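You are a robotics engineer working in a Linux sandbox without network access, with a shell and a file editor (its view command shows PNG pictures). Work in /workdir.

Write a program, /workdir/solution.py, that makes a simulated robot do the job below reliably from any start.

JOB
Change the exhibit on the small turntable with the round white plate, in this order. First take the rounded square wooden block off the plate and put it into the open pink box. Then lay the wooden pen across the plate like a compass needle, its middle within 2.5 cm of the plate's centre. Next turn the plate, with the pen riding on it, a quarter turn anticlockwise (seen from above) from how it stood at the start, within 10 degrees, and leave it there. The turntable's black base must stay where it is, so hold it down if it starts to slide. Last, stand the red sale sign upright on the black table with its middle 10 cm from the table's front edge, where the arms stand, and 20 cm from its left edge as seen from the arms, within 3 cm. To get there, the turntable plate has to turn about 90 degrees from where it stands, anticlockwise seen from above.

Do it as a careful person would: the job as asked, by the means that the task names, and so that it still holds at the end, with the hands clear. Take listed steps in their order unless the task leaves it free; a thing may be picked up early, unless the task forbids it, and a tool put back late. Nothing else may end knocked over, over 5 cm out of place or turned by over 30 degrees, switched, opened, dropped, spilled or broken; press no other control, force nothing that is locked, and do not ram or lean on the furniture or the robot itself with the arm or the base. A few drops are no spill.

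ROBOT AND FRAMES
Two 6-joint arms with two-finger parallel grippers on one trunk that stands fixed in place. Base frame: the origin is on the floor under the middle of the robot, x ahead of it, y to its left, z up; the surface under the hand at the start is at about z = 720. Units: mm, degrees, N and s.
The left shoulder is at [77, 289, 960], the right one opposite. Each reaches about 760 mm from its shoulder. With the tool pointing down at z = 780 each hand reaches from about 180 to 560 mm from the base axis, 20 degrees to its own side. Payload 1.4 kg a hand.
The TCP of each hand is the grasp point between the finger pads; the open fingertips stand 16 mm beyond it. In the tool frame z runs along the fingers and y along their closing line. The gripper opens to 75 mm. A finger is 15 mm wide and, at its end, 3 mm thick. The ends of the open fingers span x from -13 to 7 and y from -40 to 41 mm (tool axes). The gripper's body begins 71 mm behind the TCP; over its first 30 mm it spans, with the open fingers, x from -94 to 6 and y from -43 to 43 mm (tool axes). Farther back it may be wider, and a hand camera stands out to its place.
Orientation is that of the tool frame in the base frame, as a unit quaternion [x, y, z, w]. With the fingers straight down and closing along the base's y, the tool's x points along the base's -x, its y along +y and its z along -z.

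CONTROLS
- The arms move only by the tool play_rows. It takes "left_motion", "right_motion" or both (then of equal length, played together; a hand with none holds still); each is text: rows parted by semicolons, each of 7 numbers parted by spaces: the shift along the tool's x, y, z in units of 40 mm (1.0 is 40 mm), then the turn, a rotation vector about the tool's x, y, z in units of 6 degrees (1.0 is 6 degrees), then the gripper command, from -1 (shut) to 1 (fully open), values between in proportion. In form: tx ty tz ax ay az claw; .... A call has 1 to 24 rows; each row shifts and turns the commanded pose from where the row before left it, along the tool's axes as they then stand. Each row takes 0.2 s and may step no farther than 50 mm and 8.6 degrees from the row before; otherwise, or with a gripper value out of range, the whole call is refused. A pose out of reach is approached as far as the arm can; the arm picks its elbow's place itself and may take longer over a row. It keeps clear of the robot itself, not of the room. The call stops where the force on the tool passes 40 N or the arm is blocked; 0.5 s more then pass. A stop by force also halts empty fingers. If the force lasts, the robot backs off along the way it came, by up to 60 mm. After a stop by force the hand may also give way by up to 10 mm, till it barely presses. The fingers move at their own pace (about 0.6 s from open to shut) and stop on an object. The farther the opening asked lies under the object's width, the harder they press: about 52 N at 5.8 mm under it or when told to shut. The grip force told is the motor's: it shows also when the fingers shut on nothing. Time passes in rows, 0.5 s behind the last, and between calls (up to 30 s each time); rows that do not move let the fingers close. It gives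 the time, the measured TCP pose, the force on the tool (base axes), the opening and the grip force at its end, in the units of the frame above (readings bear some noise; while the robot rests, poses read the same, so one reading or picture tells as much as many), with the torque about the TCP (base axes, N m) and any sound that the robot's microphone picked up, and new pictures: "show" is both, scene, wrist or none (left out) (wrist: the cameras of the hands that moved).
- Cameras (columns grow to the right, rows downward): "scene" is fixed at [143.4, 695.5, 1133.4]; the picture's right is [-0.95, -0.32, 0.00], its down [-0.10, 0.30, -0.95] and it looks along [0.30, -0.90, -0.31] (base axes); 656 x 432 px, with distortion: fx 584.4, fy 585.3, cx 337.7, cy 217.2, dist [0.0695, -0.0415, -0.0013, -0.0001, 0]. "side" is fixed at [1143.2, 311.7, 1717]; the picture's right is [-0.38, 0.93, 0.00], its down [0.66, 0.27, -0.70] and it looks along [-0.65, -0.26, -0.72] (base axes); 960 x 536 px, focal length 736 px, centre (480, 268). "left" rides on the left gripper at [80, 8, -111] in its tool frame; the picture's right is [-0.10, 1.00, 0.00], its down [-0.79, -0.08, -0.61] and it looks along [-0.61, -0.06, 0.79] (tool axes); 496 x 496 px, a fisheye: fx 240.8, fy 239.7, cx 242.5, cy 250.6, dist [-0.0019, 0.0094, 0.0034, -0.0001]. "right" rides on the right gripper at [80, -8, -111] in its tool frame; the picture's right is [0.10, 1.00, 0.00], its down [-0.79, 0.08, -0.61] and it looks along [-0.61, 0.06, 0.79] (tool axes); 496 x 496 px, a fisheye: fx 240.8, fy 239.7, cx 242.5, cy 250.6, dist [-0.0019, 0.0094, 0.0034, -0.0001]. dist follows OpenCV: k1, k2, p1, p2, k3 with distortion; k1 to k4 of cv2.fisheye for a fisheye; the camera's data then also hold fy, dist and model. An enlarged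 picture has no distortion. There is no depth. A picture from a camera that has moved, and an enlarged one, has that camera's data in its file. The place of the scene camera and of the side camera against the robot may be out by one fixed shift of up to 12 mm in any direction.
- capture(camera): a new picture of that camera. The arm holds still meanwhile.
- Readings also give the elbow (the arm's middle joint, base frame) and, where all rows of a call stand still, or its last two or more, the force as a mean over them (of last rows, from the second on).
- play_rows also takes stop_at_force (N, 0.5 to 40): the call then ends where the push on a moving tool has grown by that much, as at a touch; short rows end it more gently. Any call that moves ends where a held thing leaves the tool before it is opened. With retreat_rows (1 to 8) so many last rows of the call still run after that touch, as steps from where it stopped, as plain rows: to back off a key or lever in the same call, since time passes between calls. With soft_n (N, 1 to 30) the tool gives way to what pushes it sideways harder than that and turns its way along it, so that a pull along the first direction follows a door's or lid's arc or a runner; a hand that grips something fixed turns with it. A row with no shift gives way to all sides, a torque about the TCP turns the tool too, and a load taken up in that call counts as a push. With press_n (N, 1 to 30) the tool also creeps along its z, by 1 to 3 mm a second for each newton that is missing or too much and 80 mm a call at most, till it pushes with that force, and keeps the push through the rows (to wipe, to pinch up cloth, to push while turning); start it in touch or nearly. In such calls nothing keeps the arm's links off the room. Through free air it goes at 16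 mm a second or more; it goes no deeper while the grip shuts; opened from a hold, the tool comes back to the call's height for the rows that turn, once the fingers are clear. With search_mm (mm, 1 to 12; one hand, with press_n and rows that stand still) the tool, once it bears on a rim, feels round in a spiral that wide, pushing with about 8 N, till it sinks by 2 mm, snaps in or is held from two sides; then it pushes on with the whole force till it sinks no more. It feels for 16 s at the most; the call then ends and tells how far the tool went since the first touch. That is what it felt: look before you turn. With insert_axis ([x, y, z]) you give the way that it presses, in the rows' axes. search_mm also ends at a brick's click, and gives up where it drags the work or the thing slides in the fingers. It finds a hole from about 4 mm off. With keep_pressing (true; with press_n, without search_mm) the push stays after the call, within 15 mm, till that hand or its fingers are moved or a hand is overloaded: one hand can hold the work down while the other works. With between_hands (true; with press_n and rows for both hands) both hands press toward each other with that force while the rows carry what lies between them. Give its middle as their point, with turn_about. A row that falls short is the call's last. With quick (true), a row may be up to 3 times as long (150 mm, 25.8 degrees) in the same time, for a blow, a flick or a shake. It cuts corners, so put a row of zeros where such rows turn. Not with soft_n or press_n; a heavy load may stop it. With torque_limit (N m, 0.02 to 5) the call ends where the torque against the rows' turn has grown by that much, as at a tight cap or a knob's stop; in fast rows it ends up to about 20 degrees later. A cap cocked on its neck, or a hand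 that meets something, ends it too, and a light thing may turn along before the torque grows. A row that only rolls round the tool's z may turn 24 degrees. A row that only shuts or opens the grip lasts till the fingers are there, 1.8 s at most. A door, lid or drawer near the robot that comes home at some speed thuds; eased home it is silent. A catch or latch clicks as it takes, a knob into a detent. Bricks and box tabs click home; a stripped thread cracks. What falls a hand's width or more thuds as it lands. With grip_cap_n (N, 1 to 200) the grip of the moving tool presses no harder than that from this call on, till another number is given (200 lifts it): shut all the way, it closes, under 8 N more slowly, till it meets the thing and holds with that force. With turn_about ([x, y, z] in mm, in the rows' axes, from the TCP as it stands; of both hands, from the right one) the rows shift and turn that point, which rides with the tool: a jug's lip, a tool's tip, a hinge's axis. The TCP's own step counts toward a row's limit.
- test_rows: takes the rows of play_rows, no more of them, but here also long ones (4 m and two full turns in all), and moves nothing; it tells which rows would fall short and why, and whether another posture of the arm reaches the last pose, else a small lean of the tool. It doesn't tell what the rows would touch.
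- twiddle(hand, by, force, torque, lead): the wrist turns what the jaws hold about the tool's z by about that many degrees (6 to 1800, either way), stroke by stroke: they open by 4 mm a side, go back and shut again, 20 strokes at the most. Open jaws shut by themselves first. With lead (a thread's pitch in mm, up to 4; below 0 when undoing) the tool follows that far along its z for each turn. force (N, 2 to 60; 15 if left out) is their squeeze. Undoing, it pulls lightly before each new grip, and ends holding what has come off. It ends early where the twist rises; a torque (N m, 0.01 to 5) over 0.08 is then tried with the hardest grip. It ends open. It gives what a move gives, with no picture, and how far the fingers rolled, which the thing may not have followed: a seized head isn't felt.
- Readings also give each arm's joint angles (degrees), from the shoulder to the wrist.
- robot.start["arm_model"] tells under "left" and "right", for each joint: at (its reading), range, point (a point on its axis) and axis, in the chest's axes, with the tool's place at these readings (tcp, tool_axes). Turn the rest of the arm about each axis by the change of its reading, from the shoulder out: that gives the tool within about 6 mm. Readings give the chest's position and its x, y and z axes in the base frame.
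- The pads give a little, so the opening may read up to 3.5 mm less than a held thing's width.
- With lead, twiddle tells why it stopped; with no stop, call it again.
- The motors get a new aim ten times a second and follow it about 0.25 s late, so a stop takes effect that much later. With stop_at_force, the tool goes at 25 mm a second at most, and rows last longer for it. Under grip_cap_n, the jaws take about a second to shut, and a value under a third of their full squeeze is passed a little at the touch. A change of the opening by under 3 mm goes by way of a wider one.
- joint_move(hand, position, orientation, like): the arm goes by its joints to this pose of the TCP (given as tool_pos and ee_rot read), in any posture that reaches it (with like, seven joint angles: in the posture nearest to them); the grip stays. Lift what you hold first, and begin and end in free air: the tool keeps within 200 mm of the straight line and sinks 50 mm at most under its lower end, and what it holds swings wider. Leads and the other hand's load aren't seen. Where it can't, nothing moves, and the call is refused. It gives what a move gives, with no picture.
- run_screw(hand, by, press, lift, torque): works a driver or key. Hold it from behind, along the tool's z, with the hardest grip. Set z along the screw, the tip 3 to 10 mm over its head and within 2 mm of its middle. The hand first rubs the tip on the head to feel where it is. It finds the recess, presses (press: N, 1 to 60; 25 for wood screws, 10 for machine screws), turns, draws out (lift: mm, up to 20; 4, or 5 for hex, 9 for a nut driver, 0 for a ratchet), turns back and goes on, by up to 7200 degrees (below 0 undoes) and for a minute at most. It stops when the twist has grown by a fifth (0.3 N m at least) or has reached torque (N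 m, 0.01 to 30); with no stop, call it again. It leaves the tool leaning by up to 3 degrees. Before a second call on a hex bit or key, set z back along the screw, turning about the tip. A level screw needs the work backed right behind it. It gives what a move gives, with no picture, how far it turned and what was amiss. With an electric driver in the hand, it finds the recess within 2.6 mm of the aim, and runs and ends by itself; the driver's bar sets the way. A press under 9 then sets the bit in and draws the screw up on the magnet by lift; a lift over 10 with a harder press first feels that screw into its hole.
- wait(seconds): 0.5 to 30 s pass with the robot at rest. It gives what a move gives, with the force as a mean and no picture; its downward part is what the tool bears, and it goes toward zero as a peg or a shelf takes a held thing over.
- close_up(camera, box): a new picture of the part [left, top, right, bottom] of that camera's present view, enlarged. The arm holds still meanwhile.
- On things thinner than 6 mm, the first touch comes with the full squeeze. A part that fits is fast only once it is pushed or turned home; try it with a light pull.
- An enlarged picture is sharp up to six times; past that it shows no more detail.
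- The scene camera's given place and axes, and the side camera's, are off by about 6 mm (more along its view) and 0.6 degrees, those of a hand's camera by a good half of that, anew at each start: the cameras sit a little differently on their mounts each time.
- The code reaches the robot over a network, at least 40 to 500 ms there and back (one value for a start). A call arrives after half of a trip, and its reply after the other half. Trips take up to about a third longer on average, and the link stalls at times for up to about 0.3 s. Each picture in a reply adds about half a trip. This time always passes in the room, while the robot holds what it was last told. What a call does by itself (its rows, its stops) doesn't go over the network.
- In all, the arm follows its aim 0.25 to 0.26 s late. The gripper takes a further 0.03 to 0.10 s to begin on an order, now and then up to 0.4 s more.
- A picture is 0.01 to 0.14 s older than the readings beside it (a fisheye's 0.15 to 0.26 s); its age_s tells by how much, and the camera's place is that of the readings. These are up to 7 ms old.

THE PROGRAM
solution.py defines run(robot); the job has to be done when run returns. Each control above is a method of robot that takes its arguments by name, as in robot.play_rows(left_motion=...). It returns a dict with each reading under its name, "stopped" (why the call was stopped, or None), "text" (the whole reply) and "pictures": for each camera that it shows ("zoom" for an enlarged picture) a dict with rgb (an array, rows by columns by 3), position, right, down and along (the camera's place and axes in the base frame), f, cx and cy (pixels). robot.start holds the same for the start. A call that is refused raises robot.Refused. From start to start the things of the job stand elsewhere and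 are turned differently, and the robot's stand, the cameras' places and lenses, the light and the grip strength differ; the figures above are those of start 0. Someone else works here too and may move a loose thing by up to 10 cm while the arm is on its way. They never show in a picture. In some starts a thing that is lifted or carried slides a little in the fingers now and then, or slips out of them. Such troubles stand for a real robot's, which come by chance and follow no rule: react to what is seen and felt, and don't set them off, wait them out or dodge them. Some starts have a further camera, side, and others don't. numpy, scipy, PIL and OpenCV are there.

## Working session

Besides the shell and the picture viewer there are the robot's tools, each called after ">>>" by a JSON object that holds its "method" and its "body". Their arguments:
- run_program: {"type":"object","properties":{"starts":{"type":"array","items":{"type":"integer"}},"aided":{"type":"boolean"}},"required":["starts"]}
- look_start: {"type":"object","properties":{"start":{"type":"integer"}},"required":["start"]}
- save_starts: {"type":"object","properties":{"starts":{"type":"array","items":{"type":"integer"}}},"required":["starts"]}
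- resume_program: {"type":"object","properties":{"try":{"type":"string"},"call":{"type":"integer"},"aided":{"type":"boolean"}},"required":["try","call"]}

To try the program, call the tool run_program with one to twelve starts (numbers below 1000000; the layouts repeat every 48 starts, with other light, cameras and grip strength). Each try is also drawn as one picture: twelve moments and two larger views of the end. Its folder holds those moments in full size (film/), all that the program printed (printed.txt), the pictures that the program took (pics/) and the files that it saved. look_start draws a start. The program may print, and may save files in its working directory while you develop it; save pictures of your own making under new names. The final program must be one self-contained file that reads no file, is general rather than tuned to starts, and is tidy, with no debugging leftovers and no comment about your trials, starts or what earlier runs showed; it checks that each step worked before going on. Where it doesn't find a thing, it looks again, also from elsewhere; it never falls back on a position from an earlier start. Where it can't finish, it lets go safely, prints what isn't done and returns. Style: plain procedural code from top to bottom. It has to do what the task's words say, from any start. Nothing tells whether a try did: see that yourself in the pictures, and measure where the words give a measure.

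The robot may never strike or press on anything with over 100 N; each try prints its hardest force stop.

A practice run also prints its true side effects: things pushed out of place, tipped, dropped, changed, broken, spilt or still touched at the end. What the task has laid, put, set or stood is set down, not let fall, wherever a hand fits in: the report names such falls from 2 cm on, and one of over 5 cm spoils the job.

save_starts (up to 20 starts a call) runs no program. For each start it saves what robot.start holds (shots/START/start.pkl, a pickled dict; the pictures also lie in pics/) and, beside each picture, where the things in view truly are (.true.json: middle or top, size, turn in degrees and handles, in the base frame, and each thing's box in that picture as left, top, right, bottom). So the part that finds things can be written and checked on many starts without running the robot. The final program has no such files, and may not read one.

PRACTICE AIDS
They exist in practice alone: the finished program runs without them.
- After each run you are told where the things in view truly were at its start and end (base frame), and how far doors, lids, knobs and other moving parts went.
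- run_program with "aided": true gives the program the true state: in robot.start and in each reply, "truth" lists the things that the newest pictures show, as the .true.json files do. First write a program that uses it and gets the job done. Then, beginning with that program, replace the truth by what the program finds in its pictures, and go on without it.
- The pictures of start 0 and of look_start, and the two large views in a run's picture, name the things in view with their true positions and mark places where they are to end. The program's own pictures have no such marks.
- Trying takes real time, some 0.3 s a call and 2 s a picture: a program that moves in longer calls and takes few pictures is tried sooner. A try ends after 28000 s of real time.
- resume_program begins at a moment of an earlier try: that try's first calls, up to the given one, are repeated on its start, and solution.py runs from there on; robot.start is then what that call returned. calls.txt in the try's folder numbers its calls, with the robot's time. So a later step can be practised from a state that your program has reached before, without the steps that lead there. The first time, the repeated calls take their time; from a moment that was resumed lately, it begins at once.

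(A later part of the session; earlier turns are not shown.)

```bash
cd /workdir && cat src/d_job.py
```

```text
# ---------------------------------------------------------------- looking for things

PARKED = {"left": pointing((320, 310, 980), 0, 15), "right": pointing((320, -310, 980), 0, 15)}
LOOKOUTS = {
    "left": [pointing((335, 220, 980), 0, 3), pointing((380, 150, 990), 0, 50), pointing((340, 90, 985), -20, 8),
             pointing((420, 230, 985), -25, 30), pointing((330, 270, 980), 10, 3), pointing((430, 40, 990), -10, 55)],
    "right": [pointing((340, -260, 950), 0, 8), pointing((380, -370, 980), 0, 12), pointing((350, -140, 960), 25, 12),
              pointing((420, -250, 985), -10, 30), pointing((290, -340, 950), -20, 3)],
}


def look(robot, places, arm, things=()):
    """Take a picture with the hand's camera, level it by the plate and look for things in it.  The view's "found"
    names those that it shows.  Where the plate seems to have shifted, the table under it has too."""
    view = new_view(robot.capture(camera=arm.name)["pictures"][arm.name], arm.tool, arm.gap, arm.level, arm.white)
    if arm.load:
        find_in_hand(view, arm)
    earlier = dict(places)
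    view.found = [thing.name for thing in (PLATE, *things) if spot(view, places, thing)]
    if "plate" in view.found:
        arm.white = colour_cast(view, places)
        if "plate" in earlier and "table" in earlier and "table" not in view.found:
            places["table"] = shifted(places["table"], (places["plate"] - earlier["plate"])[:3, 3])
    arm.level = view.level
    return view


def find_in_hand(view, arm):
    """Bring the load's pose in the fingers up to date, and blank it out of the view.  It counts as having slid down or
    swung only where that fits the picture plainly better."""
    hand, doubt = hand_of(arm), view.doubt
    view.doubt = np.eye(3) * 1e-4
    best = fit(view, arm.load, hand @ arm.hold, (10, 3, 0, 0, 0, 3))
    freedom = (6, 3, 6, 0, 0, 3) if arm.load is SIGN else (6, 3, 6, 3, 10, 3)
    slid = max((fit(view, arm.load, shifted(hand @ arm.hold, -drop * UP), freedom) for drop in (0, 9, 18, 27)),
               key=lambda one: one.quality)
    if slid.quality > best.quality + 0.1:
        best = slid
    if best.quality > 0.6:
        arm.hold = inverse(hand) @ best.pose
    view.doubt = doubt
    hide(view, inverse(view.mount) @ arm.hold, np.vstack(arm.load.parts))


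def locate(robot, places, arm, thing, also=(), usable=lambda: True):
    """Look for a thing from where the hand is, then from one lookout after the other, until it is seen at a place
    that is usable."""
    for lookout in [None] + LOOKOUTS[arm.name]:
        if lookout is not None:
            travel(robot, places, arm, lookout)
        if thing.name in look(robot, places, arm, (*also, thing)).found and usable():
            return
    raise Setback(f"the {thing.name} isn't to be seen where it is needed")


def park(robot, places, arm):
    if distance_between(hand_of(arm), PARKED[arm.name]) > 30:
        travel(robot, places, arm, PARKED[arm.name])


def take_over(robot, places, arms, name):
    """The arm of that name, once the other one is out of its way."""
    park(robot, places, arms["left" if name == "right" else "right"])
    return arms[name]


def find(robot, places, arms, thing, first, usable=lambda: True):
    """Look for a thing with one arm and, failing that, with the other."""
    second = "left" if first == "right" else "right"
    try:
        locate(robot, places, take_over(robot, places, arms, first), thing, usable=usable)
    except Setback:
        locate(robot, places, take_over(robot, places, arms, second), thing, usable=usable)


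# ---------------------------------------------------------------- taking things and setting them down

# arm: the usual one.  pitch: the hand's best pitch; with the block it leans back far enough to stay over the box.
# lift and rise: how high the thing is lifted, and brought over its place.  leg: how far the hand goes between looks.
# depth: how far the hand feels its way down; the light box would be dragged along if it were pressed on.
HANDLING = {"block": SimpleNamespace(arm="right", pitch=35, lift=35, rise=75, leg=600, depth=15),
            "pen": SimpleNamespace(arm="left", pitch=25, lift=40, rise=30, leg=600, depth=30),
            "sign": SimpleNamespace(arm="left", pitch=15, lift=22, rise=22, leg=130, depth=50)}


def destination(places, arm, thing):
    """Where a thing is to stand, and the heading that it should have there."""
    if thing is BLOCK:
        return np.r_[places["box"][:2, 3], BOX_FLOOR_Z], heading(places["box"][:3, 3] - arm.shoulder) / 2
    if thing is PEN:
        return places["plate"][:3, 3], heading(places["plate"][:3, 3] - SHOULDERS["left"])
    return carried(places["table"], (100, -200, 0)), yaw_of(places["table"]) + 90


def plan_set_down(places, arm, thing, hold, lie, chosen=None):
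    """The hand's best pose for standing a thing at its place, and the pose above it.  It keeps close to an earlier
    choice."""
    place, best_yaw = destination(places, arm, thing)
    options = []
    for turn in range(-180, 180, 5):
        hand = frame(place, best_yaw + turn) @ lie.pose @ inverse(hold)
        cost = abs(wrapped(turn, 180)) / 2 + (60 if thing is SIGN and abs(turn) > 90 else 0)
        if chosen:
            cost = abs(wrapped(turn - chosen.turn)) * 4
        options.append(option(cost, [hand, shifted(hand, HANDLING[thing.name].rise * UP)], 45, turn=turn))
    return cheapest(arm, options, obstacles(places, without=[thing.name, "box"]))


def backed(hand, back, rise):
    return shifted(hand, rise * UP - back * hand[:3, 2])


def pinches(point, yaw, width, pitch):
    """Ways to pinch the block or the pen with the fingertips at a point.  From "hover" the hand takes a last look,
    then it goes by "approach" to "start" and shuts at "end"."""
    hand = pointing(point, yaw, pitch) @ frame(-FINGERTIP)
    hover = backed(hand, 25, 50)
    for cost, room in (0, 44), (4, 31), (15, 18):
        yield option(cost, [hand, hover], min(width + room, OPEN), hover=hover, approach=[shifted(hand, 25 * UP)],
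                     start=hand, end=hand, shove=np.zeros(3))


def board_grasps(point, length_yaw, width, pitch):
    """Ways to take the sign by its board.  A far sign can only be reached askew: the hand then goes a little to the
    side, and comes back while the fingers shut and swing the board in between them, which shoves it forward.  The last
    look is always taken from one side, since the board's edge alone tells little."""
    for skew in range(-55, 56, 5):
        yaw, sine = length_yaw + skew, np.sin(np.radians(skew))
        end = pointing(point - 10 * np.sin(np.radians(pitch)) * toward(yaw), yaw, pitch)
        start = shifted(end, 25 * sine * toward(yaw + 90))
        approach = [backed(start, 75, 30), backed(start, 55, 10)]
        shove = 50 * (1 - np.cos(np.radians(skew))) * toward(yaw)
        for aside in (165 * sine - 85, 165 * sine + 85) if abs(skew) < 30 else [0]:
            hover = shifted(approach[0], aside * toward(yaw + 90))
            yield option(1.2 * abs(skew) + abs(aside) / 15, [start, shifted(end, 22 * UP), hover], OPEN, hover=hover,
                         approach=approach, start=start, end=end, shove=shove)


def hold_in(hand, pose):
    """A thing's pose in the tool frame, once the shutting fingers have brought it into line."""
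    turn = wrapped(heading(hand[:3, 1]) - 90 - yaw_of(pose), 180)
    return inverse(hand) @ nudged(pose, np.r_[0, 0, 0, 0, 0, turn])


def plan_grasp(places, arm, thing, blind=()):
    """The best grasp from which the thing can also be set down at its place, or None.  It shuns the blind poses, from
    which the thing couldn't be made out."""
    pose = places[thing.name]
    lie = rest_of(thing, pose)
    point = carried(footprint(thing, pose), lie.grip)
    options = []
    for pitch, side in product(range(0, 86 if thing is SIGN else 46, 5), (0, 180)):
        grasps = list((board_grasps if thing is SIGN else pinches)(point, yaw_of(pose) + side, lie.width, pitch))
        delivery = plan_set_down(places, arm, thing, hold_in(grasps[0].end, pose), lie)
        for grasp in grasps if delivery else []:
            grasp.cost += 0.6 * abs(pitch - HANDLING[thing.name].pitch) + delivery.cost
            grasp.cost += min(distance_between(grasp.hover, hand_of(arm)) / 6, 10)
            grasp.cost += sum(max(0, 80 - distance_between(grasp.hover, hand)) for hand in blind)
            options.append(grasp)
    return cheapest(arm, options, obstacles(places, without=[thing.name]))


def best_arm(places, arms, thing):
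    """The name of the arm that takes a thing to its place with most ease, or None."""
    plans = {name: plan_grasp(places, arm, thing) for name, arm in arms.items()}
    costs = {name: plan.cost + (0 if name == HANDLING[thing.name].arm else 40 if thing is not SIGN else 300)
             for name, plan in plans.items() if plan}
    return min(costs, key=costs.get, default=None)


def advance(robot, places, arm, goal, leg):
    """Go one leg of the way to a goal."""
    way = along(hand_of(arm), route(places, arm, hand_of(arm), goal))
    gone = np.cumsum([np.linalg.norm(one[:3, 3] - other[:3, 3]) for one, other in zip([hand_of(arm)] + way, way)])
    way = way if gone[-1] < 1.25 * leg else way[:np.searchsorted(gone, leg) + 1]
    move(robot, arm, way, 25, 1)
    if distance_between(hand_of(arm), way[-1]) > 40:
        raise Setback(f"the {arm.name} arm doesn't get where it is sent")


def shut_on(robot, arm, thing, width):
    grip(robot, arm, 0)
    if abs(arm.gap - width - 2) > 5.5:
        raise Setback(f"the fingers missed the {thing.name}")


def pick_up(robot, places, arm, thing):
    """Go to a thing, see that it is still there, take it and lift it clear."""
    if arm.opening < OPEN:
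        grip(robot, arm, OPEN)
    seen, blind = False, []
    for _ in range(14):
        grasp = needed(plan_grasp(places, arm, thing, blind), f"the {thing.name}")
        if seen and distance_between(grasp.hover, hand_of(arm)) < 35:
            break
        advance(robot, places, arm, grasp.hover, HANDLING[thing.name].leg)
        seen = thing.name in look(robot, places, arm, [thing]).found
        if not seen and distance_between(grasp.hover, hand_of(arm)) < 45:
            blind.append(grasp.hover)
            locate(robot, places, arm, thing)
    else:
        raise Setback(f"the {thing.name} doesn't stay in one place")
    move(robot, arm, grasp.approach, 20, 1, grasp.opening)
    move(robot, arm, [grasp.start], 10)
    if thing is SIGN:
        move(robot, arm, [grasp.end], 2, opening=6)
    shut_on(robot, arm, thing, rest_of(thing, places[thing.name]).width)
    arm.load, arm.hold = thing, hold_in(hand_of(arm), shifted(places.pop(thing.name), grasp.shove))
    move(robot, arm, [shifted(hand_of(arm), HANDLING[thing.name].lift * UP)], 10, 1)


def check_hold(arm):
    if arm.gap < 3:
        raise Setback(f"the {arm.load.name} slipped out of the fingers")


def carry(robot, places, arm):
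    """Bring the load over its place, leg by leg, and give the hand's pose for setting it down."""
    thing, plan = arm.load, None
    for _ in range(14):
        check_hold(arm)
        view = look(robot, places, arm, [BOX] if thing is BLOCK and plan else [])
        lie = rest_of(thing, hand_of(arm) @ arm.hold)
        plan = needed(plan_set_down(places, arm, thing, arm.hold, lie, plan), f"the place for the {thing.name}")
        hand, hover = plan.hands
        if distance_between(hover, hand_of(arm)) > 25:
            advance(robot, places, arm, hover, HANDLING[thing.name].leg)
        elif thing is BLOCK and "box" not in view.found:
            locate(robot, places, arm, BOX)
        else:
            return hand
    raise Setback(f"the {thing.name} doesn't get to its place")


def lower(robot, arm, hand, depth):
    """Lower the hand over a pose by short steps, until it falls behind its command and is felt to bear on something.
    Then take the strain off, or the arm would spring aside as the fingers open."""
    top, behind = hand_of(arm)[2, 3], 0.0
    for sent in np.arange(5, depth + 5, 5):
        move(robot, arm, [shifted(hand, (hand_of(arm)[2, 3] - 5 - hand[2, 3]) * UP)])
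        behind = sent - (top - hand_of(arm)[2, 3])
        if behind + arm.upthrust > 9.5:
            break
    if behind > 3:
        play(robot, arm, [np.r_[(behind - 2) * arm.tool[2, :3], 0, 0, 0], np.zeros(6)], [arm.opening] * 2)


def set_down(robot, places, arm, hand):
    """Lower the load until it stands, let it settle between the slackened fingers, open them and draw back."""
    thing = arm.load
    move(robot, arm, [shifted(hand, 14 * UP)], 15, 1)
    lower(robot, arm, hand, HANDLING[thing.name].depth)
    check_hold(arm)
    places[thing.name] = hand @ arm.hold
    arm.load = arm.hold = None
    grip(robot, arm, min(arm.gap + 6, OPEN))
    move(robot, arm, [shifted(hand_of(arm), 6 * UP)], 2, opening=OPEN if thing is SIGN else min(arm.gap + 24, OPEN))
    move(robot, arm, [backed(hand_of(arm), 10, 70)], 15)


def transfer(robot, places, arms, thing):
    """Find a thing and take it to its place.  Gives the arm that did it."""
    find(robot, places, arms, thing, HANDLING[thing.name].arm, usable=lambda: best_arm(places, arms, thing))
    arm = take_over(robot, places, arms, best_arm(places, arms, thing))
    pick_up(robot, places, arm, thing)
    set_down(robot, places, arm, carry(robot, places, arm))
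    return arm


def let_go(robot, places, arm):
    """After a setback: lower whatever is still held onto what is under it, open the hand and lift it clear."""
    if arm.load:
        thing, pose = arm.load, hand_of(arm) @ arm.hold
        fall = max(0, lowest(thing, pose) - ground(places, thing, pose[:3, 3]))
        places[thing.name] = standing(places, thing, pose)
        arm.load = arm.hold = None
        if arm.gap > 3:
            with suppress(Setback):
                lower(robot, arm, hand_of(arm), fall + 15)
    if hand_of(arm)[2, 3] < 930:
        with suppress(Setback):
            grip(robot, arm, OPEN if hand_of(arm)[2, 3] > 830 else np.clip(arm.gap + 30, arm.opening, OPEN))
            move(robot, arm, [backed(hand_of(arm), 10, 70)], 15)


# ---------------------------------------------------------------- a block or pen that has tumbled

TABLE_TOP = lattice(range(200, 640, 12), range(-500, 340, 12), [TABLE_Z])


def viewpoint_on(places, arm, place, views):
    """A pose for a close view of a place: the first from straight above, the others from sides not yet taken, and none
    across the box's wall or the plate's edge."""
    edges = obstacles(places, without=["block", "pen"])
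    options = []
    for yaw, pitch in product(range(0, 360, 20), (-45, -30, -10, 10, 25)):
        hand = pointing(place, yaw, pitch) @ frame((-40, 0, -90))
        eye = carried(hand, (80, 0, -111))
        cost = distance_between(hand, hand_of(arm)) / 20 + (0 if views else 3 * abs(pitch + 10))
        cost += sum(max(0, 130 - apart(frame(eye), view.tool @ view.mount)) for view in views)
        in_the_way = np.linalg.norm(edges[edges[:, 2] > 755, None] - np.linspace(place, eye, 20), axis=-1) < 35
        options.append(option(cost + 8 * in_the_way.any(axis=1).sum(), [hand], OPEN))
    return needed(cheapest(arm, options, obstacles(places)), "a close view").hands[0]


def trace(robot, places, arm, thing):
    """Where a thing has got to, seen from close above its last known place or else from the lookouts, or None."""
    place = lying_at(places, thing, places[thing.name][:3, 3])
    for lookout in [viewpoint_on(places, arm, place, [])] + LOOKOUTS[arm.name]:
        travel(robot, places, arm, lookout)
        middle = middle_of_wood(look(robot, places, arm), places, thing, place)
        if middle is not None:
            return middle
    return None


def study(robot, places, arm, thing):
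    """Make out from several sides how a thing lies.  Tells whether it could."""
    middle, views, middles = trace(robot, places, arm, thing), [], []
    while middle is not None and len(views) < 4:
        place = lying_at(places, thing, middle)
        travel(robot, places, arm, viewpoint_on(places, arm, place, views))
        view = look(robot, places, arm, [BOX] if thing is BLOCK else [])
        middle = middle_of_wood(view, places, thing, place)
        if middle is not None:
            views.append(view)
            middles.append(middle)
    found = fit_any_way(views, thing, middles) if len(views) > 1 else None
    if not found or found.quality < 0.5:
        return False
    places[thing.name] = found.pose
    return True


def at_rest(places, thing):
    """Whether a thing lies flat on the ground.  It doesn't matter how the pen has rolled."""
    pose = footprint(thing, places[thing.name])
    flat = tilt_of(pose) < 12 if thing is BLOCK else abs(pose[2, 0]) < 0.12
    return flat and abs(pose[2, 3] - ground(places, thing, pose[:3, 3])) < 15


def plan_righting(places, arm, thing):
    """The best way to pinch a thing as it lies and to put it on the plate, as near upright as the hand can."""
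    cloud = np.vstack([obstacles(places, without=[thing.name]), TABLE_TOP])
    options = []
    for lie, side, pitch in product(thing.rests + thing.stopovers, (0, 180), range(-45, 66, 10)):
        hand = pointing(lie.grip, side, pitch) @ frame(lie.beyond * UP - FINGERTIP)
        hold = inverse(hand) @ lie.pose
        start, opening = places[thing.name] @ inverse(hold), np.clip(lie.width + 22, 38, OPEN)
        cost = (180 - tilt_of(start)) / 2 + abs(pitch - 20) / 5 + 4 * (8 - lie.beyond)
        cost += tilt_of(lie.pose) if thing is BLOCK else 0
        cost += sum(max(0, 130 - distance_between(start, stop)) for stop in arm.stops)
        depth = 28 + lie.width / 3
        hands = [start, backed(start, depth, 0), backed(start, depth, 35)]
        grasp = start[2, 2] < -0.6 and cheapest(arm, [option(cost, hands, opening)], cloud)
        for yaw in range(0, 360, 20) if grasp else []:
            end = frame(places["plate"][:3, 3] - lowest(thing, lie.pose) * UP, yaw) @ hand
            options.append(option(grasp.cost + distance_between(start, end) / 30, [shifted(end, 14 * UP)], opening,
                                  grasp=hold, width=lie.width, depth=depth, end=end))
    return cheapest(arm, options, cloud)


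def set_to_rights(robot, places, arms, thing):
    """See how a thing lies after a setback.  As long as it leans, is upside down or is too close to something for the
    usual grasp, take it as it can be taken and put it on the plate nearer upright."""
    arm = take_over(robot, places, arms, HANDLING[thing.name].arm)
    grip(robot, arm, OPEN)
    for _ in range(4):
        awkward = study(robot, places, arm, thing) and not (at_rest(places, thing) and best_arm(places, arms, thing))
        plan = awkward and plan_righting(places, arm, thing)
        if not plan:
            return
        travel(robot, places, arm, backed(places[thing.name] @ inverse(plan.grasp), plan.depth, 35), 1)
        found = fit(look(robot, places, arm), thing, places[thing.name], (15, 15, 8, 4, 4, 4), (20, 14, 10, 7, 5, 3))
        places[thing.name], hand = found.pose, found.pose @ inverse(plan.grasp)
        if found.quality < 0.4:
            continue
        move(robot, arm, [backed(hand, plan.depth, 0)], 10, 1, plan.opening)
        move(robot, arm, [hand], 8)
        shut_on(robot, arm, thing, plan.width)
        arm.load, arm.hold = thing, inverse(hand_of(arm)) @ places.pop(thing.name)
        move(robot, arm, [shifted(hand_of(arm), 60 * UP)], 10, 1)
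        travel(robot, places, arm, shifted(plan.end, 35 * UP))
        look(robot, places, arm)
        set_down(robot, places, arm, shifted(plan.end, (PLATE_Z - lowest(thing, plan.end @ arm.hold)) * UP))
    raise Setback(f"the {thing.name} doesn't come upright")


# ---------------------------------------------------------------- the plate

LETTERING_RADII = np.arange(66, 90, 0.5)


def plate_viewpoint(places, arm):
    """A pose from which the hand's camera sees the whole plate below the fingers."""
    centre = places["plate"][:3, 3]
    options = [option(pitch, [pointing(centre, heading(centre - arm.shoulder), pitch) @ frame((-55, 0, -120))], OPEN)
               for pitch in range(25, 51, 5)]
    return needed(cheapest(arm, options, obstacles(places)), "a view of the plate").hands[0]


def read_plate(robot, places, arm, viewpoint, things=()):
    """A close view of the plate.  Its "lettering" is the print on the plate's border, unrolled by half degrees."""
    travel(robot, places, arm, viewpoint, 1)
    view = look(robot, places, arm, things)
    if "plate" not in view.found:
        raise Setback("the plate isn't to be seen")
    rings = np.array([at_height(circle(radius, 720), 0) for radius in LETTERING_RADII]) + places["plate"][:3, 3]
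    border = np.clip(pixels(view, to_camera(view), rings[-1]), 0, np.array(view.free.shape[::-1]) - 1)
    box = [int(value) for value in (*border.min(axis=0), *border.max(axis=0))]
    picture = robot.close_up(camera=arm.name, box=box)["pictures"]["zoom"]
    close = new_view(picture, arm.tool, arm.gap, arm.level, arm.white)
    spots = pixels(close, to_camera(close), rings)
    grey = gaussian_filter(sampled(close.colours["grey"], spots), 1, mode=("nearest", "wrap"))
    paper = grey_closing(grey, size=(11, 9), mode=("nearest", "wrap"))
    wood = gaussian_filter(sampled(close.colours["wood"], spots), 1.5, mode=("nearest", "wrap"))
    covered = (wood > np.median(wood) + 0.35) | (paper < 0.6 * np.median(paper)) | ~in_sight(close, spots)
    ink = np.minimum(1 - grey / paper, 0.15) * ~grey_dilation(covered, size=(9, 11), mode=("nearest", "wrap"))
    view.lettering = gaussian_filter(ink, 0.8, mode="wrap") - gaussian_filter(ink, (2, 8), mode="wrap")
    return view


def lettering_turn(before, after):
    """By how much the print has turned from one close view to another, or None where no good match stands out."""
    turns = np.arange(-90, 270, 0.5)
    columns = np.argmax(gaussian_filter1d((before ** 2).sum(axis=0), 20, mode="wrap")) + np.arange(-50, 51)
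    word = unit(before[4:-4, columns % 720].ravel())
    match = np.array([max(word @ unit(after[row:row + len(before) - 8, (columns + round(2 * turn)) % 720].ravel())
                          for row in range(9)) for turn in turns])
    best = np.argmax(match)
    rival = match[np.abs(wrapped(turns - turns[best])) > 4].max()
    return turns[best] if match[best] > max(0.5, 1.4 * rival) else None


def inspect_exhibit(robot, places, arms, plate):
    """See how far the pen lies from the plate's middle, and bring the plate's turn and its base's slide up to date.
    The turn is followed by the pen that rides on the plate, and set right by the print where that can be made out."""
    view = read_plate(robot, places, take_over(robot, places, arms, "left"), plate.viewpoint, [PEN])
    pen_yaw = yaw_of(places["pen"]) if "pen" in view.found else None
    if pen_yaw is not None and plate.pen_yaw is not None:
        plate.turned += wrapped(pen_yaw - plate.pen_yaw - plate.pushed / 2, 180) + plate.pushed / 2
    by_print = lettering_turn(plate.lettering, view.lettering)
    if by_print is not None:
        plate.turned = by_print
    plate.pen_yaw, plate.pushed, plate.slid = pen_yaw, 0.0, apart(places["plate"], plate.home)
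    plate.pen_off = np.inf if pen_yaw is None else apart(footprint(PEN, places["pen"]), places["plate"])


def push_plate_round(robot, places, arm, angle, press):
    """Turn the plate with the shut fingertips laid on it beside the pen, pressed on by so many mm."""
    centre = places["plate"][:3, 3]
    inward = heading(arm.shoulder - centre)

    def tips_at(bearing, pitch, height=0.0):
        return pointing(centre + 70 * toward(bearing) + height * UP, inward + 180, pitch) @ frame(-FINGERTIP)

    options = []
    for offset in range(-170, 181, 10):
        first = inward + offset - angle
        if abs(np.sin(np.radians(first - yaw_of(places["pen"])))) > 0.6:
            for pitch in 20, 30, 40:
                hands = [tips_at(first + angle * k / 3, pitch, 5) for k in range(4)]
                options.append(option(abs(offset) / 5 + pitch / 5, hands, 0, first=first, pitch=pitch))
    stroke = needed(cheapest(arm, options, obstacles(places, without=["plate", "pen"])), "the plate")
    grip(robot, arm, 0)
    travel(robot, places, arm, tips_at(stroke.first, stroke.pitch, 60))
    move(robot, arm, [tips_at(stroke.first, stroke.pitch, 6)], 12, 1)
    touched = heading(carried(hand_of(arm), FINGERTIP) - centre)
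    move(robot, arm, [shifted(hand_of(arm), -(6 + press) * UP)], 4)
    for _ in range(3):
        tips = carried(hand_of(arm), FINGERTIP) - centre
        left = wrapped(touched + angle - heading(tips))
        if abs(left) > 1.5:
            bearings = np.linspace(0, left, int(abs(left) / 6) + 2)[1:] + heading(tips)
            move(robot, arm, [tips_at(bearing, stroke.pitch, tips[2]) for bearing in bearings])
    move(robot, arm, [shifted(hand_of(arm), (press + 70) * UP)], 8)


# ---------------------------------------------------------------- the steps

def survey(robot, places, arms, plate):
    """Find what stands on the table, and note how the plate stands before anything is touched."""
    left, right = arms["left"], arms["right"]
    travel(robot, places, right, LOOKOUTS["right"][0])
    look(robot, places, right, [BOX])
    park(robot, places, right)
    for lookout in LOOKOUTS["left"][:2]:
        travel(robot, places, left, lookout)
        look(robot, places, left, [thing for thing in (TABLE, PEN, SIGN) if thing.name not in places])
    for thing in PLATE, SIGN, TABLE:
        if thing.name not in places:
            find(robot, places, arms, thing, "left")
    plate.viewpoint = plate_viewpoint(places, take_over(robot, places, arms, "left"))
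    plate.lettering = read_plate(robot, places, left, plate.viewpoint, [BLOCK]).lettering
    plate.home = places["plate"]


def box_the_block(robot, places, arms, plate):
    find(robot, places, arms, BOX, "right")
    arm = transfer(robot, places, arms, BLOCK)
    locate(robot, places, arm, BLOCK, also=[BOX], usable=lambda: in_the_box(places, places["block"][:3, 3]))


def lay_the_pen(robot, places, arms, plate):
    plate.pen_yaw = None
    transfer(robot, places, arms, PEN)
    inspect_exhibit(robot, places, arms, plate)
    if plate.pen_off > 14:
        raise Setback("the pen isn't in the middle of the plate")


def turn_the_plate(robot, places, arms, plate, tolerance=4):
    """Turn the plate stroke by stroke.  The fingertips press harder where they slip or where the base begins to slide,
    which holds it down."""
    press = 7.0
    for _ in range(8):
        before, slid, pushed = plate.turned, plate.slid, plate.pushed
        inspect_exhibit(robot, places, arms, plate)
        if plate.pen_off > 20:
            lay_the_pen(robot, places, arms, plate)
        if abs(plate.turned - 90) < tolerance:
            return
        if pushed and (wrapped(plate.turned - before) / pushed < 0.4 or plate.slid > slid + 5):
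            press = min(press + 4, 19)
        plate.pushed = wrapped(90 - plate.turned)
        push_plate_round(robot, places, arms["left"], plate.pushed, press)
    raise Setback("the plate doesn't come round to a quarter turn")


def stand_the_sign(robot, places, arms, plate):
    transfer(robot, places, arms, SIGN)
    arm = take_over(robot, places, arms, "left")
    travel(robot, places, arm, pointing(destination(places, arm, SIGN)[0] + (30, 30, 265), 0, 3))
    grip(robot, arm, 0)
    locate(robot, places, arm, SIGN, also=[TABLE])
    place, yaw = destination(places, arm, SIGN)
    if apart(places["sign"], frame(place)) > 14 or abs(wrapped(yaw_of(places["sign"]) - yaw, 180)) > 25:
        raise Setback("the sign isn't at its place")


def check_the_exhibit(robot, places, arms, plate):
    turn_the_plate(robot, places, arms, plate, tolerance=8)


def clear_hands(robot, places, arms):
    for arm in sorted(arms.values(), key=lambda one: -distance_between(hand_of(one), PARKED[one.name])):
        let_go(robot, places, arm)
        with suppress(Setback):
            park(robot, places, arm)


def attempt(robot, places, arms, plate, step):
    """Try a step until it has worked, a few times at the most.  After a setback its thing may have tumbled."""
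    thing = {box_the_block: BLOCK, lay_the_pen: PEN, turn_the_plate: PEN, check_the_exhibit: PEN}.get(step)
    for earlier_tries in range(6):
        try:
            if earlier_tries and thing and thing.name in places:
                set_to_rights(robot, places, arms, thing)
            step(robot, places, arms, plate)
            return True
        except (Setback, robot.Refused) as setback:
            print("setback:", setback)
            clear_hands(robot, places, arms)
    return False


def run(robot):
    arms = {name: new_arm(name, robot.start) for name in SHOULDERS}
    places = {}
    plate = SimpleNamespace(turned=0.0, pushed=0.0, slid=0.0, pen_yaw=None)
    steps = [survey, box_the_block, lay_the_pen, turn_the_plate, stand_the_sign, check_the_exhibit]
    while steps and attempt(robot, places, arms, plate, steps[0]):
        steps.pop(0)
    clear_hands(robot, places, arms)
    print("not done: " + ", ".join(step.__name__.replace("_", " ") for step in steps) if steps else "done")
```

```bash
cd /workdir && cat src/b_see.py
```

```text
# ---------------------------------------------------------------- pictures

def finger_points(gap, side):
    """The corners of a finger in the tool frame."""
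    inner = gap / 2
    return np.array([(6, inner, 16), (-8, inner + 3, 16), (6, inner + 25, -55), (6, inner, -55),
                     (-50, inner + 10, -27), (-94, inner, -45), (-94, inner + 15, -58)]) * [1, side, 1]


def woodiness(red, green, blue):
    warmth = np.minimum((red - blue) / 2, 1.5 * (green - blue) + 8)
    return np.clip(warmth, 0, np.maximum(3 * (red - green) + 20, 0)) / 25


def new_view(picture, tool, gap, level, white=(1, 1, 1)):
    """A picture of a hand's camera.  level is the hand's true height, roll and pitch less those that it reads, and
    white the camera's colour cast."""
    camera = np.eye(4)
    camera[:3] = np.array([picture[key] for key in ("right", "down", "along", "position")], float).T
    red, green, blue = np.moveaxis(cv2.GaussianBlur(picture["rgb"].astype(np.float32), (0, 0), 0.7), 2, 0)
    least, most = np.minimum(np.minimum(red, green), blue), np.maximum(np.maximum(red, green), blue)
    colours = {
        "pale": np.maximum(2 * least - most, 0) / 150,
        "wood": woodiness(red / white[0], green, blue / white[2]),
        "red": np.maximum(red - np.maximum(green, blue) - np.abs(green - blue + 0.12 * (red - green)) - 4, 0) / 55,
        "deep red": (red - 1.4 * green - 0.2 * blue) / 72,
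        "pink": np.minimum(red - green, 3 * (blue - green) + 20) / 30,
        "grey": green / 100,
        "creases": np.hypot(*np.gradient(np.log(green + blue + 40))) * 25,
    }
    view = SimpleNamespace(picture=picture, tool=tool, mount=inverse(tool) @ camera, colours=colours,
                           level=np.array(level, float), doubt=np.diag([5.0, 3.0, 3.0]) ** 2)
    view.free = np.zeros(red.shape, np.uint8)
    view.free[3:-3, 3:-3] = 1
    if picture.get("model") == "fisheye":
        rows, columns = np.indices(red.shape)
        view.free[np.hypot(columns - picture["cx"], rows - picture["cy"]) > 1.05 * picture["f"]] = 0
    for corners in finger_points(gap, 1), finger_points(gap, -1), lattice((6, -94), (-70, 70), (-58, -100)):
        hide(view, inverse(view.mount), ((corners[:, None] + corners) / 2).reshape(-1, 3))
    colours["floor"] = np.clip((against_table(view, (green - red) / (green + red + 20)) - 0.01) / 0.045, 0, 1)
    colours["no floor"] = 1 - colours["floor"]
    colours["table"] = -0.8 * colours["floor"] - 0.8 * np.clip(against_table(view, np.log(green + 10)), -0.5, 1.3)
    return view


def against_table(view, image):
    """An image less what it mostly shows on the table in front of the robot."""
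    spots = pixels(view, to_camera(view), lattice(range(280, 600, 15), range(-300, 300, 15), [TABLE_Z]))
    return image - np.median(np.r_[sampled(image, spots[in_sight(view, spots)]), image.mean()])


def hide(view, seen_as, points):
    """Take the part of the picture that these points span out of account."""
    hull = cv2.convexHull(np.clip(pixels(view, seen_as, points), -5000, 5000).astype(np.int32))
    cv2.fillConvexPoly(view.free, hull, 0)
    cv2.polylines(view.free, [hull], True, 0, int(view.picture["f"] / 16))


def to_camera(view, level=None):
    return inverse(levelled(view.tool, view.level if level is None else level) @ view.mount)


def pixels(view, seen_as, points):
    """Where points lie in the picture; seen_as takes them into the camera's frame."""
    picture = view.picture
    x, y, z = np.moveaxis(carried(seen_as, points), -1, 0)
    if picture.get("model") == "fisheye":
        off_axis = np.hypot(x, y) + 1e-9
        angle = np.arctan2(off_axis, z)
        scale = angle * np.polyval(np.r_[picture["dist"][::-1], 1], np.minimum(angle, 1.5) ** 2) / off_axis
    else:
        scale = 1 / np.maximum(z, 1e-3)
    return np.stack([picture["f"] * x * scale + picture["cx"],
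                     picture.get("fy", picture["f"]) * y * scale + picture["cy"]], axis=-1)


def sampled(image, spots, order=1):
    return map_coordinates(image, [spots[..., 1], spots[..., 0]], order=order, mode="nearest")


def in_sight(view, spots):
    return sampled(view.free, spots, order=0) > 0


def outline(parts, eye):
    """Points round the outline of convex parts as seen from the eye, and the outline's direction at each."""
    along = unit(parts[0].mean(axis=0) - eye)
    side = unit(np.cross(along, (0.31, 0.93, 0.17)))
    axes = np.array([side, np.cross(along, side)]).T

    def flat(points):
        return (1000 * (points - eye) @ axes / np.maximum((points - eye) @ along, 1)[:, None]).astype(np.float32)

    hulls = [part[cv2.convexHull(flat(part), returnPoints=False)[:, 0]] for part in parts]
    points, directions = [], []
    for hull in hulls:
        edges = np.roll(hull, -1, axis=0) - hull
        lengths = np.linalg.norm(edges, axis=1)
        ends = np.cumsum(lengths)
        marks = np.arange(1.5, ends[-1], max(3.0, ends[-1] / 150))
        edge = np.searchsorted(ends, marks)
        round_it = hull[edge] + edges[edge] * (1 - (ends[edge] - marks) / lengths[edge])[:, None]
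        others = [flat(other) for other in hulls if other is not hull]
        bare = [all(cv2.pointPolygonTest(other, (float(u), float(v)), True) < -4 for other in others)
                for u, v in flat(round_it)]
        points.append(round_it[bare])
        directions.append(unit(edges[edge])[bare])
    return np.vstack(points), np.vstack(directions)


def edges_near(view, thing, seen_as, reach):
    """For the outline's points that are in sight: the outward normal in the picture, the nearest place within reach
    where the thing's colour ends, and by how much it drops there."""
    points, directions = outline(thing.parts, inverse(seen_as)[:3, 3])
    spots = pixels(view, seen_as, points)
    tangents = unit(pixels(view, seen_as, points + directions) - spots)
    normals = np.c_[tangents[:, 1], -tangents[:, 0]]
    real = np.ones(len(points), bool) if thing is not TABLE else np.abs(points[:, :2]).min(axis=1) < 0.1
    usable = real & in_sight(view, spots)
    points, spots, normals = points[usable], spots[usable], normals[usable]
    steps = np.arange(-reach - 3, reach + 3.1, 0.5)
    profiles = sampled(view.colours[thing.colour], spots[:, None] + normals[:, None] * steps[:, None])
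    drops = -8 * gaussian_filter1d(profiles, 1.5, axis=1, order=1)
    best = 6 + np.argmax((np.minimum(drops, 0.6 + 0.2 * drops) / (1 + (steps / reach) ** 2))[:, 6:-6], axis=1)
    before, peak, after = (drops[np.arange(len(best)), best + i] for i in (-1, 0, 1))
    offsets = steps[best] + 0.25 * np.clip((before - after) / np.minimum(before - 2 * peak + after, -1e-6), -2, 2)
    return SimpleNamespace(points=points, normals=normals, offsets=offsets, spots=spots + normals * offsets[:, None],
                           drops=peak, share=usable.sum() / max(real.sum(), 1))


def fit(view, thing, pose, freedom, reaches=(14, 10, 7, 5, 3, 3)):
    """Fit a thing's outline to the picture, together with the hand's level.  freedom is how far the thing may be from
    the pose, along and about its length, its side and the upright."""
    prior = np.zeros((9, 9))
    prior[:6, :6] = np.diag(1 / (np.array(freedom, float) + 1e-3) ** 2)
    prior[6:, 6:] = np.linalg.inv(view.doubt)
    zoom = np.sqrt(view.picture["f"] / 240)

    axes = frame(pose[:3, 3], yaw_of(pose))
    lying = inverse(axes) @ pose

    def seen_as(change):
        return to_camera(view, view.level + change[6:]) @ axes @ twist(change[:6]) @ lying

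    change, firmness = np.zeros(9), prior
    for reach in np.round(np.array(reaches) * zoom):
        edges = edges_near(view, thing, seen_as(change), reach)
        clear = edges.drops > 0.2
        if clear.sum() < 8:
            break

        def misses(trial):
            return ((pixels(view, seen_as(trial), edges.points) - edges.spots) * edges.normals).sum(axis=1)[clear]

        miss = misses(change)
        slopes = np.array([misses(change + 0.01 * axis) - miss for axis in np.eye(9)]).T / 0.01
        step = np.zeros(9)
        for tolerance in reach * np.array([1.0, 0.6, 0.4, 0.3]):
            weights = 1 / (1 + ((miss + slopes @ step) / tolerance) ** 2) ** 2 / (2.0 * zoom) ** 2
            firmness = slopes.T @ (slopes * weights[:, None]) + prior
            step = -np.linalg.solve(firmness, slopes.T @ (weights * miss) + prior @ change)
        change = change + step
    edges = edges_near(view, thing, seen_as(change), np.round(4 * zoom))
    matches = np.clip(edges.drops / 0.3, 0, 1) * np.exp(-(edges.offsets / (2 * zoom)) ** 2)
    shown = min(1, edges.share / (0.9 if thing is TABLE else 0.4))
    quality = matches.sum() / max(len(matches), 20) * shown - 0.005 * change @ prior @ change
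    return SimpleNamespace(pose=axes @ twist(change[:6]) @ lying, level=view.level + change[6:],
                           quality=quality * colour_proof(view, thing, seen_as(change), edges),
                           doubt=np.linalg.inv(firmness)[6:, 6:] + np.diag([1.5, 0.3, 0.3]) ** 2)


def colour_proof(view, thing, seen_as, edges):
    """How far the colours that tell a thing from others of its shape show where a fit puts them, from 0 to 1."""
    def share(colour, points):
        return np.mean(sampled(view.colours[colour], pixels(view, seen_as, points)) > 0.5)

    if thing is BOX and len(edges.spots):
        pink = sampled(view.colours["pink"], edges.spots[:, None] + edges.normals[:, None] * np.arange(5)[:, None])
        return min(1, 2 * np.mean(pink.max(axis=1) > 0.5))
    if thing is SIGN:
        return min(1, 3 * share("deep red", thing.inside))
    if thing is TABLE:
        return np.prod([min(1, 1.6 * share("floor", points)) for points in BEYOND_THE_TABLE])
    return 1.0


def in_the_box(places, spots):
    return (np.abs(carried(inverse(places["box"]), spots)[..., :2]) < (92, 52)).all(axis=-1)


def ground(places, thing, spots):
    """The height at which the thing would stand at these spots."""
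    heights = np.full(spots.shape[:-1], PLATE_Z if thing is PLATE else TABLE_Z)
    if thing is BLOCK or thing is PEN:
        if "plate" in places:
            heights[np.linalg.norm(spots[..., :2] - places["plate"][:2, 3], axis=-1) < PLATE_RADIUS] = PLATE_Z
        if "box" in places:
            heights[in_the_box(places, spots)] = BOX_FLOOR_Z
    return heights


def standing(places, thing, pose):
    """The level footprint under a thing."""
    place = footprint(thing, pose)[:3, 3]
    return frame((*place[:2], ground(places, thing, place)), yaw_of(pose))


def likely_poses(view, places, thing, count=3):
    """The upright poses on a coarse grid where the picture looks most like the thing."""
    image = np.clip(view.colours["no floor" if thing is TABLE else thing.colour], 0, 1)
    seen_as = to_camera(view)
    grid = np.stack(np.meshgrid(np.arange(176.0, 880, 7), np.arange(-640.0, 640, 7), [0.0]), axis=-1)[:, :, 0]
    grid[..., 2] = ground(places, thing, grid)
    spots = pixels(view, seen_as, grid + thing.inside.mean(axis=0))
    coloured = (sampled(image, spots) > 0.4) & in_sight(view, spots)
    grid = grid[cv2.dilate(coloured.astype(np.uint8), np.ones((9, 9), np.uint8)) > 0]
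    scores = np.zeros((len(grid), len(thing.yaws)))
    for column, yaw in enumerate(thing.yaws):
        for points, sign in (thing.inside, 1), (thing.outside, -1):
            spots = pixels(view, seen_as, grid[:, None] + carried(frame(yaw=yaw), points))
            free = in_sight(view, spots)
            unseen = 0.25 * (~free).sum(axis=1)
            shown = (sampled(image, spots, order=0) * free).sum(axis=1)
            scores[:, column] += sign * (shown + 0.5 * unseen) / (free.sum(axis=1) + unseen)
    poses = []
    while len(poses) < count and len(grid) and scores.max() > 0.25:
        row, column = np.unravel_index(np.argmax(scores), scores.shape)
        poses.append(frame(grid[row], thing.yaws[column]))
        scores[np.linalg.norm(grid - grid[row], axis=1) < 30] = 0
    return poses


def tab_showing(view, thing, found):
    """How plainly the edges of a thing's grip tab show where this fit puts them, from 0 to 1."""
    seen_as = to_camera(view, found.level) @ found.pose
    spots = pixels(view, seen_as, outline(thing.parts[-1:], inverse(seen_as)[:3, 3])[0])
    creases = cv2.dilate(view.colours["creases"], np.ones((3, 3), np.uint8))
    return np.mean(np.where(in_sight(view, spots), np.minimum(sampled(creases, spots), 1), 0.5))


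def unlikeliness(view, places, thing, pose):
    """What a fit's quality loses where the thing would be seen from too far or too flatly to tell, where it wouldn't
    rest on what is under it, where the plate would have jumped, or where it may be a thing that looks like it."""
    sight = (view.tool @ view.mount)[:3, 3] - carried(pose, thing.inside.mean(axis=0))
    loss = max(0, np.linalg.norm(sight) - 580) / 250
    if thing is not SIGN and unit(sight)[2] < (0.35 if thing is BOX else 0.2):
        loss += 0.4
    if abs(footprint(thing, pose)[2, 3] - standing(places, thing, pose)[2, 3]) > 10:
        loss += 0.15
    if thing is PLATE and "plate" in places:
        loss += apart(pose, places["plate"]) / 500
    for mistaken, twin, reach in (PEN, "box", 130), (BLOCK, "pen", 70):
        if thing is mistaken and twin in places and apart(pose, places[twin]) < reach:
            loss += 0.25
    return loss


def spot(view, places, thing):
    """Whether the view shows the thing.  If it does, the thing's place and the hand's level are brought up to date."""
    def fits(poses):
        fitted = [fit(view, thing, pose @ frame(yaw=turn) @ lie.pose, thing.freedom)
                  for pose in poses for turn in thing.turns for lie in thing.rests]
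        for one in fitted:
            one.quality -= unlikeliness(view, places, thing, one.pose)
        return fitted

    found = fits([standing(places, thing, places[thing.name])] if thing.name in places else [])
    if not any(one.quality > 0.85 for one in found):
        found += fits(likely_poses(view, places, thing))
    if found and max(one.quality for one in found) < 0.95:
        first = standing(places, thing, max(found, key=lambda one: one.quality).pose)
        shifts = (-12, 0, 12) if thing is PEN or thing is SIGN else [0]
        found += fits([first @ frame((shift, 0, 0)) for shift in shifts])
    found = [one for one in found if one.quality > thing.enough]
    if not found:
        return False
    if len(thing.turns) > 1:
        for one in found:
            one.quality += 0.5 * tab_showing(view, thing, one)
    best = max(found, key=lambda one: one.quality)
    places[thing.name], view.level, view.doubt = best.pose, best.level, best.doubt
    return True


def lying_at(places, thing, place):
    """About where the middle of the block or the pen is, if it lies at this place."""
    return np.r_[place[:2], ground(places, thing, place) + 22]


def middle_of_wood(view, places, thing, place):
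    """The middle of the chief patch of wood round a place, taken at the place's height, or None.  The other wooden
    thing doesn't count."""
    points = place + lattice(range(-210, 211, 3), range(-210, 211, 3), [0]).reshape(141, 141, 3)
    spots = pixels(view, to_camera(view), points)
    wood = (sampled(view.colours["wood"], spots) > 0.6) & in_sight(view, spots)
    other = PEN if thing is BLOCK else BLOCK
    for point in carried(places[other.name], other.bulk) if other.name in places else []:
        wood &= np.linalg.norm(points[..., :2] - point[:2], axis=-1) > 35
    patches = label(wood)[0]
    nearness = np.exp(-((points - place) ** 2).sum(axis=-1) / 130 ** 2)
    sizes = np.bincount(patches.ravel(), nearness.ravel(), minlength=2)[1:]
    return points[patches == 1 + np.argmax(sizes)].mean(axis=0) if sizes.max() > 35 else None


def fit_to_all(views, thing, poses, leeway):
    """Fit a thing to one view after the other.  They share how it is turned, but each has its own place for it, since
    the hand's errors change with its pose.  The tab counts where it should show, and no part may be in the table."""
    fitted, qualities = [], []
    for view, pose in zip(views, poses):
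        start = np.c_[(fitted or poses)[-1][:, :3], pose[:, 3]]
        found = fit(view, thing, start, (15, 15, 15, leeway, leeway, leeway), np.linspace(3 + leeway / 2, 3, 3))
        found.quality -= np.clip((TABLE_Z - 8 - lowest(thing, found.pose)) / 40, 0, 0.3)
        if inverse(to_camera(view) @ found.pose)[2, 3] > 60:
            found.quality += 0.5 * (tab_showing(view, thing, found) - 0.7)
        fitted.append(found.pose)
        qualities.append(found.quality)
    return SimpleNamespace(poses=fitted, pose=fitted[np.argmax(qualities)], quality=np.mean(qualities))


def fit_any_way(views, thing, middles):
    """The best fit of a thing that may lean or lie any way round, from its middle in each view."""
    to_foot = frame(-thing.parts[0].mean(axis=0))
    guesses = [[frame(middle, yaw, *lean) @ to_foot for middle in middles]
               for yaw in range(0, 360, 20) for lean in thing.leans]
    for leeway, count in (20, 50), (14, 25), (5, 25), (2, 1):
        found = sorted((fit_to_all(views, thing, poses, leeway) for poses in guesses), key=lambda one: -one.quality)
        guesses = [one.poses for one in found[:count]]
    return found[0]


def colour_cast(view, places):
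    """The colour of the white plate in the picture, against its green."""
    spots = pixels(view, to_camera(view) @ places["plate"], PLATE.inside)
    columns, rows = spots[in_sight(view, spots)].astype(int).T
    colour = np.median(view.picture["rgb"][rows, columns], axis=0)
    return np.clip(colour / colour[1], 0.85, 1.15)
```

```bash
cd /workdir && cat dev/tail.py dev/ed.py dev/build.sh dev/build_drop.sh; ls runs | tail -30; ls runs/035_start1023
```

```text
# ---------------------------------------------------------------- development recorder
import pickle as _pk, sys as _sys, traceback as _tb, time as _time
np.set_printoptions(precision=1, suppress=True, linewidth=200)
_LOG, _TXT, _TRUE = [], [], {}
_NAMES = {'wooden soap bar': 'block', 'gift box': 'box', 'wooden pen': 'pen', 'turntable plate': 'plate', 'sale sign': 'sign'}
def _stack():
    return '>'.join(f.name for f in _tb.extract_stack() if f.name[0] not in '_<' and f.name in globals() and f.name not in ('run', 'attempt', 'follow', 'play', 'look'))
def _say(*a): _TXT.append(' '.join(str(x) for x in a))
_print = print
def print(*a, **k): _print(*a, **k); _say('##', *a)
class _Rec:
    def __init__(self, robot): self.r = robot; self.start = robot.start; self.Refused = robot.Refused; self.n = 0
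    def __getattr__(self, name):
        def call(**kw):
            rep = getattr(self.r, name)(**kw); self.n += 1; _TRUE['n'] = self.n
            _LOG.append((name, kw, {k: v for k, v in rep.items() if k != 'text'}))
            if name in ('capture', 'close_up'):
                _TRUE['now'] = {_NAMES[t['name']]: t for t in rep.get('truth', []) if t['name'] in _NAMES and 'centre' in t}
            return rep
        return call
_spot, _move, _look, _run, _fih, _fit, _lt, _tab = spot, move, look, run, find_in_hand, fit, lettering_turn, tab_showing
_FITS = []
def fit(*a, **k):
    f = _fit(*a, **k); _FITS.append(f.quality); return f
def lettering_turn(a, b):
    t = _lt(a, b); _say('    print', t)
    if t is None: _print('no print match')
    return t
def spot(view, places, thing):
    _FITS.clear(); ok = _spot(view, places, thing); view.quality = max(_FITS + [0]); t = _TRUE.get('now', {}).get(thing.name)
    o = '    %s %s' % (thing.name, 'q%.2f' % getattr(view, 'quality', 0))
    if ok: o += ' at %s yaw %.0f tilt %.0f' % (places[thing.name][:3, 3], yaw_of(places[thing.name]), tilt_of(places[thing.name]))
    else: o += ' NOT FOUND'
    if t: o += '  TRUE %s yaw %s tilt %s %s' % (t['centre'], t.get('yaw'), t.get('tilt'), t.get('now', ''))
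    _say(o); return ok
def find_in_hand(view, arm):
    old = hand_of(arm) @ arm.hold; _FITS.clear(); r = _fih(view, arm); view.quality = (_FITS[0], max(_FITS[1:])); new = hand_of(arm) @ arm.hold; t = _TRUE.get('now', {}).get(arm.load.name)
    _say('    held q%.2f/%.2f' % view.quality, new[:3, 3], 'yaw %.0f tilt %.0f' % (yaw_of(new), tilt_of(new)), 'change', untwist(inverse(old) @ new), 'TRUE', t and (t['centre'], t.get('yaw'), t.get('tilt')))
    return r
def look(robot, places, arm, *a, **k):
    _say(_TRUE.get('n', 0) + 1, 'LOOK', _stack()); v = _look(robot, places, arm, *a, **k); _say('    level', v.level); return v
def move(robot, arm, goals, *a, **k):
    n = _TRUE.get('n', 0)
    try: _move(robot, arm, goals, *a, **k)
    finally:
        H = hand_of(arm); g = goals[-1]; e = np.r_[H[:3, 3] - g[:3, 3], untwist(H @ inverse(g))[3:]]
        _say('%d-%d' % (n + 1, _TRUE.get('n', 0)), arm.name[0], _stack(), len(goals), g[:3, 3].round().astype(int), 'y%.0f p%.0f' % (heading(np.cross(g[:3, 1], UP)), np.degrees(np.arccos(np.clip(-g[2, 2], -1, 1)))), 'err', e[:3], '%.1f' % np.linalg.norm(e[3:]), 'gap', arm.gap, 'F', np.round(_LOG[-1][2][arm.name + '_wrist_force']).astype(int))
_faw, _study, _pr = fit_any_way, study, plan_righting
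def fit_any_way(views, thing, middles):
    f = _faw(views, thing, middles); t = _TRUE.get('now', {}).get(thing.name); c = carried(f.pose, (0, 0, 20))
    _TRUE['k'] = _TRUE.get('k', 0) + 1; _pk.dump((views, middles, thing.name, t), open('study%d.pkl' % _TRUE['k'], 'wb'))
    print('study q%.2f' % f.quality, c.round(), 'y%.0f t%.0f' % (yaw_of(f.pose), tilt_of(f.pose)), 'TRUE', t and (t['centre'], t['yaw'], t['tilt'])); return f
def plan_righting(places, arm, thing):
    p = _pr(places, arm, thing)
    if p: print('  plan cost %.0f width %d grasp lean %.0f, release tilt %.0f lean %.0f' % (p.cost, p.width, 180 - tilt_of(places[thing.name] @ inverse(p.grasp)), tilt_of(p.end @ p.grasp), 180 - tilt_of(p.end)))
    return p
def run(robot):
    t0 = _time.process_time()
    try: _run(_Rec(robot))
    except Exception: _print(_tb.format_exc()[-1200:])
    _print('calls', len(_LOG), 'pictures', sum(c[0] != 'play_rows' for c in _LOG), 'cpu %.0f' % (_time.process_time() - t0))
    _pk.dump((robot.start, _LOG), open('log.pkl', 'wb')); open('trace.txt', 'w').write('\n'.join(_TXT) + '\n')
def sub(p,pairs):
    s=open(p).read()
    for a,b in pairs:
        assert s.count(a)==1,(p,a,s.count(a))
        s=s.replace(a,b)
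    open(p,'w').write(s)
def block(p,a,b,new):
    s=open(p).read(); i=s.index(a); j=s.index(b,i) if b else len(s); open(p,'w').write(s[:i]+new+s[j:])
A,B,C,D=('/workdir/src/'+n for n in('a_head.py','b_see.py','c_arm.py','d_job.py'))
#!/bin/sh
cd /workdir; cat src/[a-y]_*.py > solution.py
[ "$1" = dev ] && cat dev/tail.py >> solution.py
python -m py_compile solution.py && rm -rf __pycache__; wc -l solution.py
#!/bin/sh
cd /workdir; dev/build.sh dev
case $1 in
block) S="'lay_the_pen turn_the_plate stand_the_sign check_the_exhibit'";;
pen) S="'turn_the_plate stand_the_sign check_the_exhibit'";;
sign) S="'box_the_block lay_the_pen turn_the_plate check_the_exhibit'";;
esac
echo "DROP, SPAN, SKIP = '$1', ($2, $3), $S.split()" >> solution.py; cat dev/tail_drop.py >> solution.py
030_start181
030_start182
030_start183
030_start184
030_start185
030_start186
030_start187
030_start188
030_start189
031_start157
032_start157
033_start157
034_start1020
034_start1021
034_start1022
034_start1023
034_start1024
034_start1025
034_start1026
034_start1027
034_start1028
034_start1029
034_start1030
034_start1031
035_start1023
035_start1024
035_start1025
035_start1026
035_start1029
035_start1031
calls.txt
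film
film.png
log.pkl
pics
printed.txt
solution.py
study1.pkl
trace.txt
```

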